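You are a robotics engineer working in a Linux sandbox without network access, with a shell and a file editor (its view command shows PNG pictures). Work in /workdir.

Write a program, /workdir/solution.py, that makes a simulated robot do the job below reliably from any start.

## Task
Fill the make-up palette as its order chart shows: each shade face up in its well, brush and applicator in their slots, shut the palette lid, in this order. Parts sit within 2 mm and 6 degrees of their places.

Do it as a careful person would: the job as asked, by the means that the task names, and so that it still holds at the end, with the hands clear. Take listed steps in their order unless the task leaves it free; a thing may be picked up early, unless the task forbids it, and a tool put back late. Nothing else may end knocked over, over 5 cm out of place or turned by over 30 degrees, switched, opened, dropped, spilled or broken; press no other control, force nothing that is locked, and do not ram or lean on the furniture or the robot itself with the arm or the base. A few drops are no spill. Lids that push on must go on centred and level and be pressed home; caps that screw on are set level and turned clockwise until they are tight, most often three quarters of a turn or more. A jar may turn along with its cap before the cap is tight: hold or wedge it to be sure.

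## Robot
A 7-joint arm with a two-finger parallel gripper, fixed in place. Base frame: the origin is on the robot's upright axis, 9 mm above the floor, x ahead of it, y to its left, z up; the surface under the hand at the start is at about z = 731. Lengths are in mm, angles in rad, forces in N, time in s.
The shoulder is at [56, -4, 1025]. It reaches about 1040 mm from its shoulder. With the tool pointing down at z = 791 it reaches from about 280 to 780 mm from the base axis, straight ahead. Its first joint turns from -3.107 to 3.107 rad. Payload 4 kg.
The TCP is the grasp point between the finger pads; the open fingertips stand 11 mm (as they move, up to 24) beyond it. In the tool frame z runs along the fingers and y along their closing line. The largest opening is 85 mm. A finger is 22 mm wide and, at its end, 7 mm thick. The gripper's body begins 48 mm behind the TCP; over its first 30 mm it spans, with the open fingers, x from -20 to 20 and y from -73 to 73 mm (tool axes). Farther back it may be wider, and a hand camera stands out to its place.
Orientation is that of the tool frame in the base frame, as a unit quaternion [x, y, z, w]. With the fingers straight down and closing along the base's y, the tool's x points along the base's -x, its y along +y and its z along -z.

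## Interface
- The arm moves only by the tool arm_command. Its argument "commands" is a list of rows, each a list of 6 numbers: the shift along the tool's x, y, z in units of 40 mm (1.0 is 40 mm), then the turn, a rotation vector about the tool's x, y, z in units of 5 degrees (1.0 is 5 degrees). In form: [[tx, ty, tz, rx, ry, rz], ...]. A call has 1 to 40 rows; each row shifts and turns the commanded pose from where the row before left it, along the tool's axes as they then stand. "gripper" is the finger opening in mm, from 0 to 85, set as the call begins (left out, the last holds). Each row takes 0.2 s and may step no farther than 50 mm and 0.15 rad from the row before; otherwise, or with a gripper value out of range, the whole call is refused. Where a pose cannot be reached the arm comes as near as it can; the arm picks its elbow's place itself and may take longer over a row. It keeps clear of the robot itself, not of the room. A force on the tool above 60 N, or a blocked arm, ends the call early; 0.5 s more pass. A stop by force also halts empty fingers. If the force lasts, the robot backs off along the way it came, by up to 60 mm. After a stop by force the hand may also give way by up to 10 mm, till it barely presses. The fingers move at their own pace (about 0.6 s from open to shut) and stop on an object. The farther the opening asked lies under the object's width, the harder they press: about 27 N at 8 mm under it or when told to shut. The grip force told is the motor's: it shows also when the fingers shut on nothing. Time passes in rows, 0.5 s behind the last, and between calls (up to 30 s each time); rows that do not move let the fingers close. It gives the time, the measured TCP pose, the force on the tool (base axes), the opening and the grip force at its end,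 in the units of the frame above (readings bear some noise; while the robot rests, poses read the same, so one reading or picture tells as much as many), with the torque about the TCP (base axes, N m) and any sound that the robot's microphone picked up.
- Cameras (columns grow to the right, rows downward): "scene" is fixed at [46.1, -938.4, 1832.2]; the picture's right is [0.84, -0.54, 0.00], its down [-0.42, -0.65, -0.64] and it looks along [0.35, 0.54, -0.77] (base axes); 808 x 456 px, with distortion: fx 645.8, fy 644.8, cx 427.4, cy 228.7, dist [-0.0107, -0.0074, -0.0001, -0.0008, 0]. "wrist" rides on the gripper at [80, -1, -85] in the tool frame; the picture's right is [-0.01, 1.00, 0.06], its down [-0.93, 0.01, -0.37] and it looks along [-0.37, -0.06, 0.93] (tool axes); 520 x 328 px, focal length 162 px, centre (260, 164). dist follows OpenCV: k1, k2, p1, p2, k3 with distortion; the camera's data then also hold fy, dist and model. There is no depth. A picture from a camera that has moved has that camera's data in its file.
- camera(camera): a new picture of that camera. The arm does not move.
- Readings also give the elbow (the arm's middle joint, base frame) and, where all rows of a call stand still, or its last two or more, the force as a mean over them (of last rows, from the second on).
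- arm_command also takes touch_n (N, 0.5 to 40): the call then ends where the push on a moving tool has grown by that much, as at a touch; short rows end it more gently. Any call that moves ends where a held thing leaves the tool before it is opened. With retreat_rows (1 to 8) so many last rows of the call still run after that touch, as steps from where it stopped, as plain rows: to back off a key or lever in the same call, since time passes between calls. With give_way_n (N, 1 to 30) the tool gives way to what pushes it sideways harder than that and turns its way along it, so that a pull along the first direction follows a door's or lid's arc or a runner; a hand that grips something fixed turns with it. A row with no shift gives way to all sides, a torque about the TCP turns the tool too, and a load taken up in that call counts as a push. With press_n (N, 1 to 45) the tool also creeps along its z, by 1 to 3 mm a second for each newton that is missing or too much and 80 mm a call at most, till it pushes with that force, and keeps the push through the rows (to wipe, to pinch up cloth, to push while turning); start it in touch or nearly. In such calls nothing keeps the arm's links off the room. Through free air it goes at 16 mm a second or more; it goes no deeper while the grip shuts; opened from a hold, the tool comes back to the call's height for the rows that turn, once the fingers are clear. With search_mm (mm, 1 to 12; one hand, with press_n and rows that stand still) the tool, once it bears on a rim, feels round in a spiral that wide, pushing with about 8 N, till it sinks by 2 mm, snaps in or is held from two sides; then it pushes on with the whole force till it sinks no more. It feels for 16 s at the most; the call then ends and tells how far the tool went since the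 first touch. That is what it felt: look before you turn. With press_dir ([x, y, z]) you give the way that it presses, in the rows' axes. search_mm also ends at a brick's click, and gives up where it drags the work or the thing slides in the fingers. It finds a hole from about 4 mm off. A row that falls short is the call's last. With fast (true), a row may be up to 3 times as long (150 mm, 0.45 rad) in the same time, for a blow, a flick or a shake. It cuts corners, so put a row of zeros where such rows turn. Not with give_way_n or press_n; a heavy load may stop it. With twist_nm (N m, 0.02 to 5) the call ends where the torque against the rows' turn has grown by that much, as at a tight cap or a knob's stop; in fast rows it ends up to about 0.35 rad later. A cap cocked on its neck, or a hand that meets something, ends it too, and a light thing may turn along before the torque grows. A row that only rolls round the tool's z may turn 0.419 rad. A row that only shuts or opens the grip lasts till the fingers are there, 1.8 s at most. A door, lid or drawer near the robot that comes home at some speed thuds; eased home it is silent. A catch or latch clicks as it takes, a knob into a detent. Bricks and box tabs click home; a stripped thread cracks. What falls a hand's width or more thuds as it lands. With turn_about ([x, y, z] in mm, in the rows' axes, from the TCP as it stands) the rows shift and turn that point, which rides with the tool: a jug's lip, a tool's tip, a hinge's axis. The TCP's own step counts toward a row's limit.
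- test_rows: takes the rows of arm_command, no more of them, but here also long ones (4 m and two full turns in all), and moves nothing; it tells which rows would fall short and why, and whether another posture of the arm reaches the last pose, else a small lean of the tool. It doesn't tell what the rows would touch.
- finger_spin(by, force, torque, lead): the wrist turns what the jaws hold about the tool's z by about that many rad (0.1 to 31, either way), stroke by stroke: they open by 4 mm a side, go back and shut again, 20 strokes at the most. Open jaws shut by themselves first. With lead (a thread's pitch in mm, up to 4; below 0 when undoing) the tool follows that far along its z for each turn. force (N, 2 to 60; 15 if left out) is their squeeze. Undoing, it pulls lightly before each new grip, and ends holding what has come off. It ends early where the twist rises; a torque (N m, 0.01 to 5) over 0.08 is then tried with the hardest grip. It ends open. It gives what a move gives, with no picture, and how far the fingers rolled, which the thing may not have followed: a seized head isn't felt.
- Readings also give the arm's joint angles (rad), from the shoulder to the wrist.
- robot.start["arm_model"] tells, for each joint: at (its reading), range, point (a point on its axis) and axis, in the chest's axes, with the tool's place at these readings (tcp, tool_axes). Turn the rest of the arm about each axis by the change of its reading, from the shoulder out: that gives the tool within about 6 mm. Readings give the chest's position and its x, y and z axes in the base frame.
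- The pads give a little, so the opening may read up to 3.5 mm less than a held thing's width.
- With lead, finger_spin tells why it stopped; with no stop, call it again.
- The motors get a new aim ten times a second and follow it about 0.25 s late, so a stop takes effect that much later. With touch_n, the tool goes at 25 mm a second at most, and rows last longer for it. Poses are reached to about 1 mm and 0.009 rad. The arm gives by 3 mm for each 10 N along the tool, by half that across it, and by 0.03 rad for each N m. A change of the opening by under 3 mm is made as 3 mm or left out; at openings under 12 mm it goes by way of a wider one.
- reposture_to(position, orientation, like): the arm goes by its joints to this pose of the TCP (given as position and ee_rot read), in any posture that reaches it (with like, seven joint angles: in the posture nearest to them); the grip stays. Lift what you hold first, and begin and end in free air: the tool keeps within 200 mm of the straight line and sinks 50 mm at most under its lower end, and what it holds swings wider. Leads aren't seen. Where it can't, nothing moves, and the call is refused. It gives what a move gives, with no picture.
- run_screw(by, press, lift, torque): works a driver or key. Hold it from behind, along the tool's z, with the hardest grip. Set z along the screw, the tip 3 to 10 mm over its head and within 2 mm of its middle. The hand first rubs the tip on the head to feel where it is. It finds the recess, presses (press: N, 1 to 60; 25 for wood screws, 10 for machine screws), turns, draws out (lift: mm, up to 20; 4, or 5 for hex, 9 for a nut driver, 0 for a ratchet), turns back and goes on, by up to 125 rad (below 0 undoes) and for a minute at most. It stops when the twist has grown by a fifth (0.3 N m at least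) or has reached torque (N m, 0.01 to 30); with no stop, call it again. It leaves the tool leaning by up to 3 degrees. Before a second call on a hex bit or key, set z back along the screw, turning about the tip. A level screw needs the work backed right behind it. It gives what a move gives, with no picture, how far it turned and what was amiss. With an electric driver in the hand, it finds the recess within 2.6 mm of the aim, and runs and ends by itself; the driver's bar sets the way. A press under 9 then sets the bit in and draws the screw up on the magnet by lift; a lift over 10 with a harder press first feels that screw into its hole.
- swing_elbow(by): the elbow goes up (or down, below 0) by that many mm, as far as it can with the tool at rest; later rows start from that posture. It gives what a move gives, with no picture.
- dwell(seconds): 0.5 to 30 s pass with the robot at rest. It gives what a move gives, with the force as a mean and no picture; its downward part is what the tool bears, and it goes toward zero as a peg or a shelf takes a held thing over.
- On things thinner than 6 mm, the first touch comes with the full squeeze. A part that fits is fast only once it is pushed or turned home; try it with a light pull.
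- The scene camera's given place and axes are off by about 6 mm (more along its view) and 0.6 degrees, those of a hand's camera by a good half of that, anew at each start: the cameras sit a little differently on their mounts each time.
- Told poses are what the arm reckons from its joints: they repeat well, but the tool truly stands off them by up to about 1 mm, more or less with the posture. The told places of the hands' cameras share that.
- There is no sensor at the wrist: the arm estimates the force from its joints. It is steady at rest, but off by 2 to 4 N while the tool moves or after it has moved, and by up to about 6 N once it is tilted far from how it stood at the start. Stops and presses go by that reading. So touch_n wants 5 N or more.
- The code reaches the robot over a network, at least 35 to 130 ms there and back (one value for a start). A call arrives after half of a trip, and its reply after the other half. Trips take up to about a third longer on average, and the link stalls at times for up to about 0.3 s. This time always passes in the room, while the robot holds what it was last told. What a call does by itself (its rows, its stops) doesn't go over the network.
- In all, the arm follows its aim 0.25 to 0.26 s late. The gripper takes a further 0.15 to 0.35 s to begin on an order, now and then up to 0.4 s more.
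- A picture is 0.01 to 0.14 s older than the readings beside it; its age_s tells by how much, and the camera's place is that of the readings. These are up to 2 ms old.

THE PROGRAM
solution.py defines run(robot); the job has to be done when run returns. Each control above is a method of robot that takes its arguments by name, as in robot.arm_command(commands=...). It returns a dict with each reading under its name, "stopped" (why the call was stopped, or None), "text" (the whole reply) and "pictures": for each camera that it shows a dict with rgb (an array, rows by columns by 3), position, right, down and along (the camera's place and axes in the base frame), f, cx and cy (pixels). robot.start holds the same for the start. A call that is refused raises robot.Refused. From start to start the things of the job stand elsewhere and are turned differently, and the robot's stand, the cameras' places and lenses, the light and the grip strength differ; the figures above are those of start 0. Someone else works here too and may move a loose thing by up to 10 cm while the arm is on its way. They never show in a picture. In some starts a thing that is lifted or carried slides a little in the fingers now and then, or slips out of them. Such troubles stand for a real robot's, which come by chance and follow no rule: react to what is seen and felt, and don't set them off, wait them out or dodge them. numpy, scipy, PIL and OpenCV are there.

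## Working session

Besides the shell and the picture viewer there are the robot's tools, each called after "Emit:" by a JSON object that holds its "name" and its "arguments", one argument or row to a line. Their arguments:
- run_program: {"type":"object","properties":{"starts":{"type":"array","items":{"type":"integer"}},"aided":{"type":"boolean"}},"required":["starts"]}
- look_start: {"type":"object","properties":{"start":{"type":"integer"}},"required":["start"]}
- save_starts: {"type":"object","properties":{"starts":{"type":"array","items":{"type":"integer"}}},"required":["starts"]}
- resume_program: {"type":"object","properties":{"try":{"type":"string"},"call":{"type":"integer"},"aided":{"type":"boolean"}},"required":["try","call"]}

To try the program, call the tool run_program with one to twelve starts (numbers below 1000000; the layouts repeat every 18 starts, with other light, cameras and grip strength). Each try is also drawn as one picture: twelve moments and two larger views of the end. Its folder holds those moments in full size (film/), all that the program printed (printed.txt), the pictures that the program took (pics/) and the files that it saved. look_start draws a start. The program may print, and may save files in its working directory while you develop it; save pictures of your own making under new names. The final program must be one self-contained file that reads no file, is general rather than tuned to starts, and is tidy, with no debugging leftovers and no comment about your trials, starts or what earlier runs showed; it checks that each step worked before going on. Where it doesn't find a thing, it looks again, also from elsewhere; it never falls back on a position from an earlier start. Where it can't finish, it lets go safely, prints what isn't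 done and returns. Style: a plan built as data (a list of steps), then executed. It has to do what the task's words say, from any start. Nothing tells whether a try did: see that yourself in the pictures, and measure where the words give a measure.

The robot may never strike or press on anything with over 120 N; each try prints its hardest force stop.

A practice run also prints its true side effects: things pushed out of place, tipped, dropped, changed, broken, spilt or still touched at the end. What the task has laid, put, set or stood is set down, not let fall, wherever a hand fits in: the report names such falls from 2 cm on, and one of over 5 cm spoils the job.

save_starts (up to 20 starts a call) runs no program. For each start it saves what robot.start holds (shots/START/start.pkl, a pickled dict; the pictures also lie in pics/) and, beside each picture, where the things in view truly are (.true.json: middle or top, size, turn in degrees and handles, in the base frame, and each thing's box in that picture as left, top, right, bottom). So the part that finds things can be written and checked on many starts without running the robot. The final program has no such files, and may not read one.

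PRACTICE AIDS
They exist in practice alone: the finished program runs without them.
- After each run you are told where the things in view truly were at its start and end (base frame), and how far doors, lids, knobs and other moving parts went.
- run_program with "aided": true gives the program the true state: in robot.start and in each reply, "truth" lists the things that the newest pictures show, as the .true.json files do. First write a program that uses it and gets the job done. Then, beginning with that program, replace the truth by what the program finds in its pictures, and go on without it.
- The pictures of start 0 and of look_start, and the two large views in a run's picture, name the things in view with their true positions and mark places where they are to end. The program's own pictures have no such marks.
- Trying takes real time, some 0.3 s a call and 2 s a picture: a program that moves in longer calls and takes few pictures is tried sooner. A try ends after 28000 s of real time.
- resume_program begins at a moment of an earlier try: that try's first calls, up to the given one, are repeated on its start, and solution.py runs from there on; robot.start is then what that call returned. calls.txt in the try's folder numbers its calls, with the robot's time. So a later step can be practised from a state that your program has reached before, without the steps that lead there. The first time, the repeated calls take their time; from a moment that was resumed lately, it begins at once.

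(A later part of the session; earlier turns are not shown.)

```bash
cd /workdir && md5sum solution.py dev/final_v5.py runs/051_start720044/solution.py && grep -n "open(\|truth\|imwrite\|\.save(" solution.py | grep -v "is_open\|in_the_open"; grep -h Setback runs/05[01]_*/printed.txt | sed 's/.*: \(the fingers did not\|the held thing left\).*/\1/' | sort | uniq -c
cat > /tmp/meas.py <<'E'
import numpy as np
L=np.array([(a,b) for a in (35,0,-35) for b in (47,12,-23)]+[(27,-63.5),(-27,-63.5),(27,77.3),(-27,77.3)],float)
D={
36:((541,-163,-94),"581 -116 579 -152 577 -189 544 -113 542 -150 539 -187 507 -111 505 -148 503 -185 565 -232 508 -229 575 -83 517 -78",(87,86,-94,-93)),
37:((548,265,-89),"583 314 584 277 584 241 547 314 548 277 548 241 510 313 511 277 511 240 576 198 520 197 575 347 517 345",(-89,91,-89,-89)),
38:((579,197,-86),"611 247 614 211 616 176 575 244 578 209 581 173 540 241 542 206 545 170 611 133 557 129 601 278 544 274",(-85,-85,-86,-86)),
39:((571,33,-95),"607 74 605 41 602 9 575 76 572 44 569 11 542 79 540 46 537 14 592 -29 541 -25 602 103 551 107",(85,85,-95,-95)),
40:((644,241,-49),"640 300 663 273 686 247 613 276 636 250 660 223 586 253 610 227 634 200 708 210 666 174 613 318 572 281",(132,131,-49,-49)),
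41:((593,129,-87),"625 177 627 142 628 108 590 175 592 140 594 106 556 174 557 139 559 105 622 67 569 64 616 207 562 204",(93,93,-87,-87)),
42:((573,104,-92),"607 147 606 114 605 81 574 148 573 115 572 82 542 149 540 117 539 84 596 43 545 45 601 176 550 178",(88,-92,-92,-92)),
43:((583,59,-91),"617 103 616 70 615 36 584 103 583 70 583 38 551 105 550 71 550 38 607 -1 556 -1 610 132 559 134",(88,89,-91,-91)),
44:((579,7,-95),"620 54 617 17 614 -21 583 58 580 20 577 -17 545 60 543 23 540 -14 602 -63 544 -59 615 88 556 92",(85,-95,-95,-95))}
z=L[:,0]+1j*L[:,1]
for k,(c,s,t) in D.items():
    p=np.array(s.split(),float).reshape(-1,2)-c[:2]; w=p[:,0]+1j*p[:,1]
    g=(z.conj()@w)/(z.conj()@z)
    print(7200*100+k,'scale %.3f yaw fit %.1f told %d  worst offset %.1f mm  worst turn %d deg'%(abs(g),np.degrees(np.angle(g))-90,c[2],abs(w-g*z).max(),max(abs((a-c[2]+90)%180-90) for a in t)))
E
python3 /tmp/meas.py
```

```text
02087488442b5ef17408df117248e263  solution.py
02087488442b5ef17408df117248e263  dev/final_v5.py
02087488442b5ef17408df117248e263  runs/051_start720044/solution.py
      7 the fingers did not
      4 the held thing left
720036 scale 1.064 yaw fit -93.6 told -94  worst offset 1.2 mm  worst turn 1 deg
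720037 scale 1.049 yaw fit -89.1 told -89  worst offset 1.6 mm  worst turn 0 deg
720038 scale 1.025 yaw fit -85.5 told -86  worst offset 1.4 mm  worst turn 1 deg
720039 scale 0.936 yaw fit -94.5 told -95  worst offset 1.1 mm  worst turn 0 deg
720040 scale 1.013 yaw fit -48.7 told -49  worst offset 1.3 mm  worst turn 1 deg
720041 scale 0.992 yaw fit -87.2 told -87  worst offset 1.0 mm  worst turn 0 deg
720042 scale 0.942 yaw fit -92.1 told -92  worst offset 0.7 mm  worst turn 0 deg
720043 scale 0.948 yaw fit -91.3 told -91  worst offset 1.1 mm  worst turn 1 deg
720044 scale 1.074 yaw fit -94.6 told -95  worst offset 0.8 mm  worst turn 0 deg
```

View /workdir/runs/051_start720036/film.png

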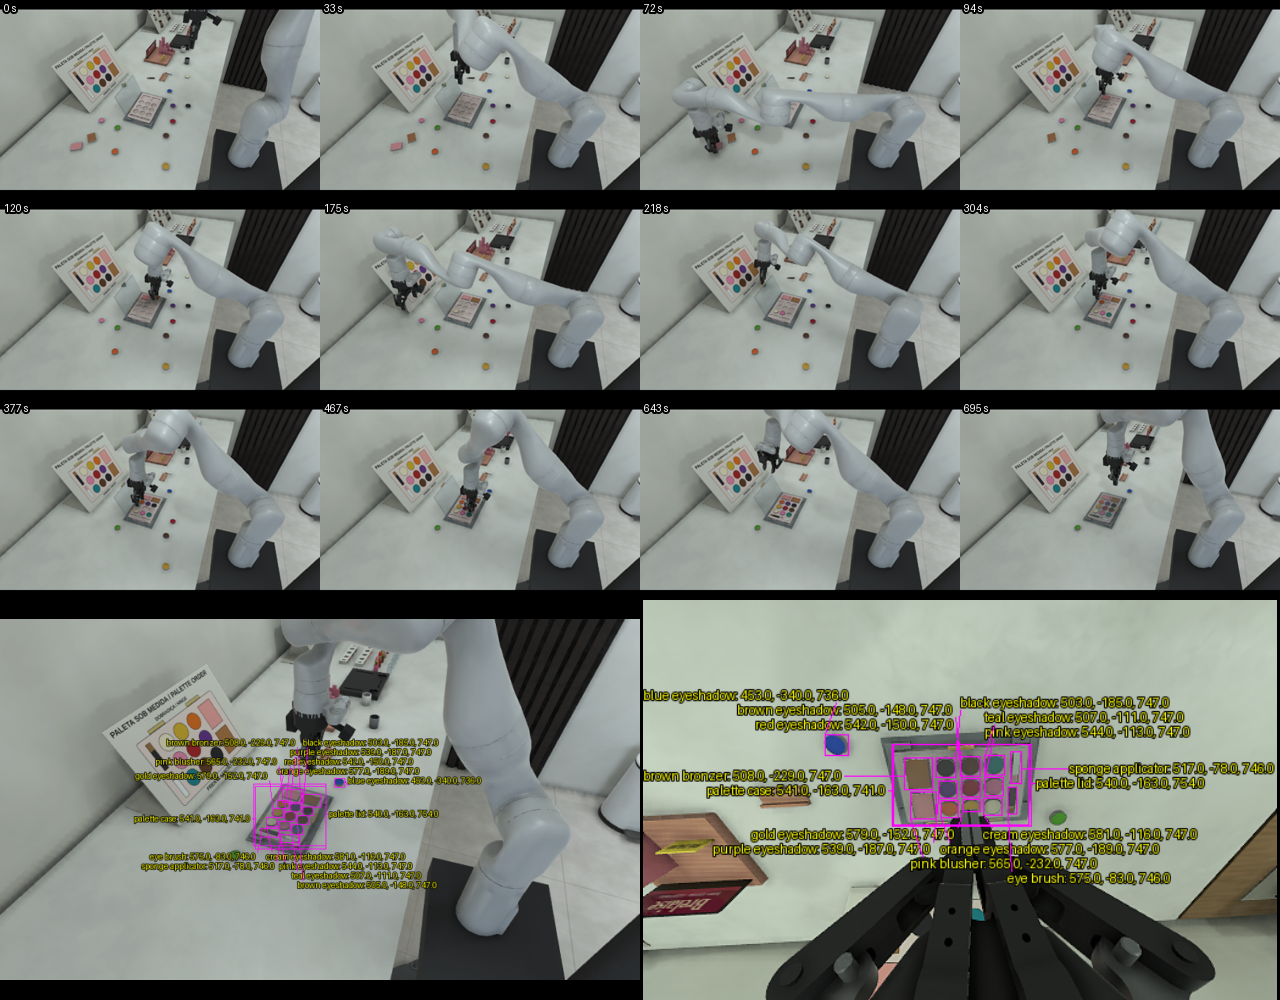

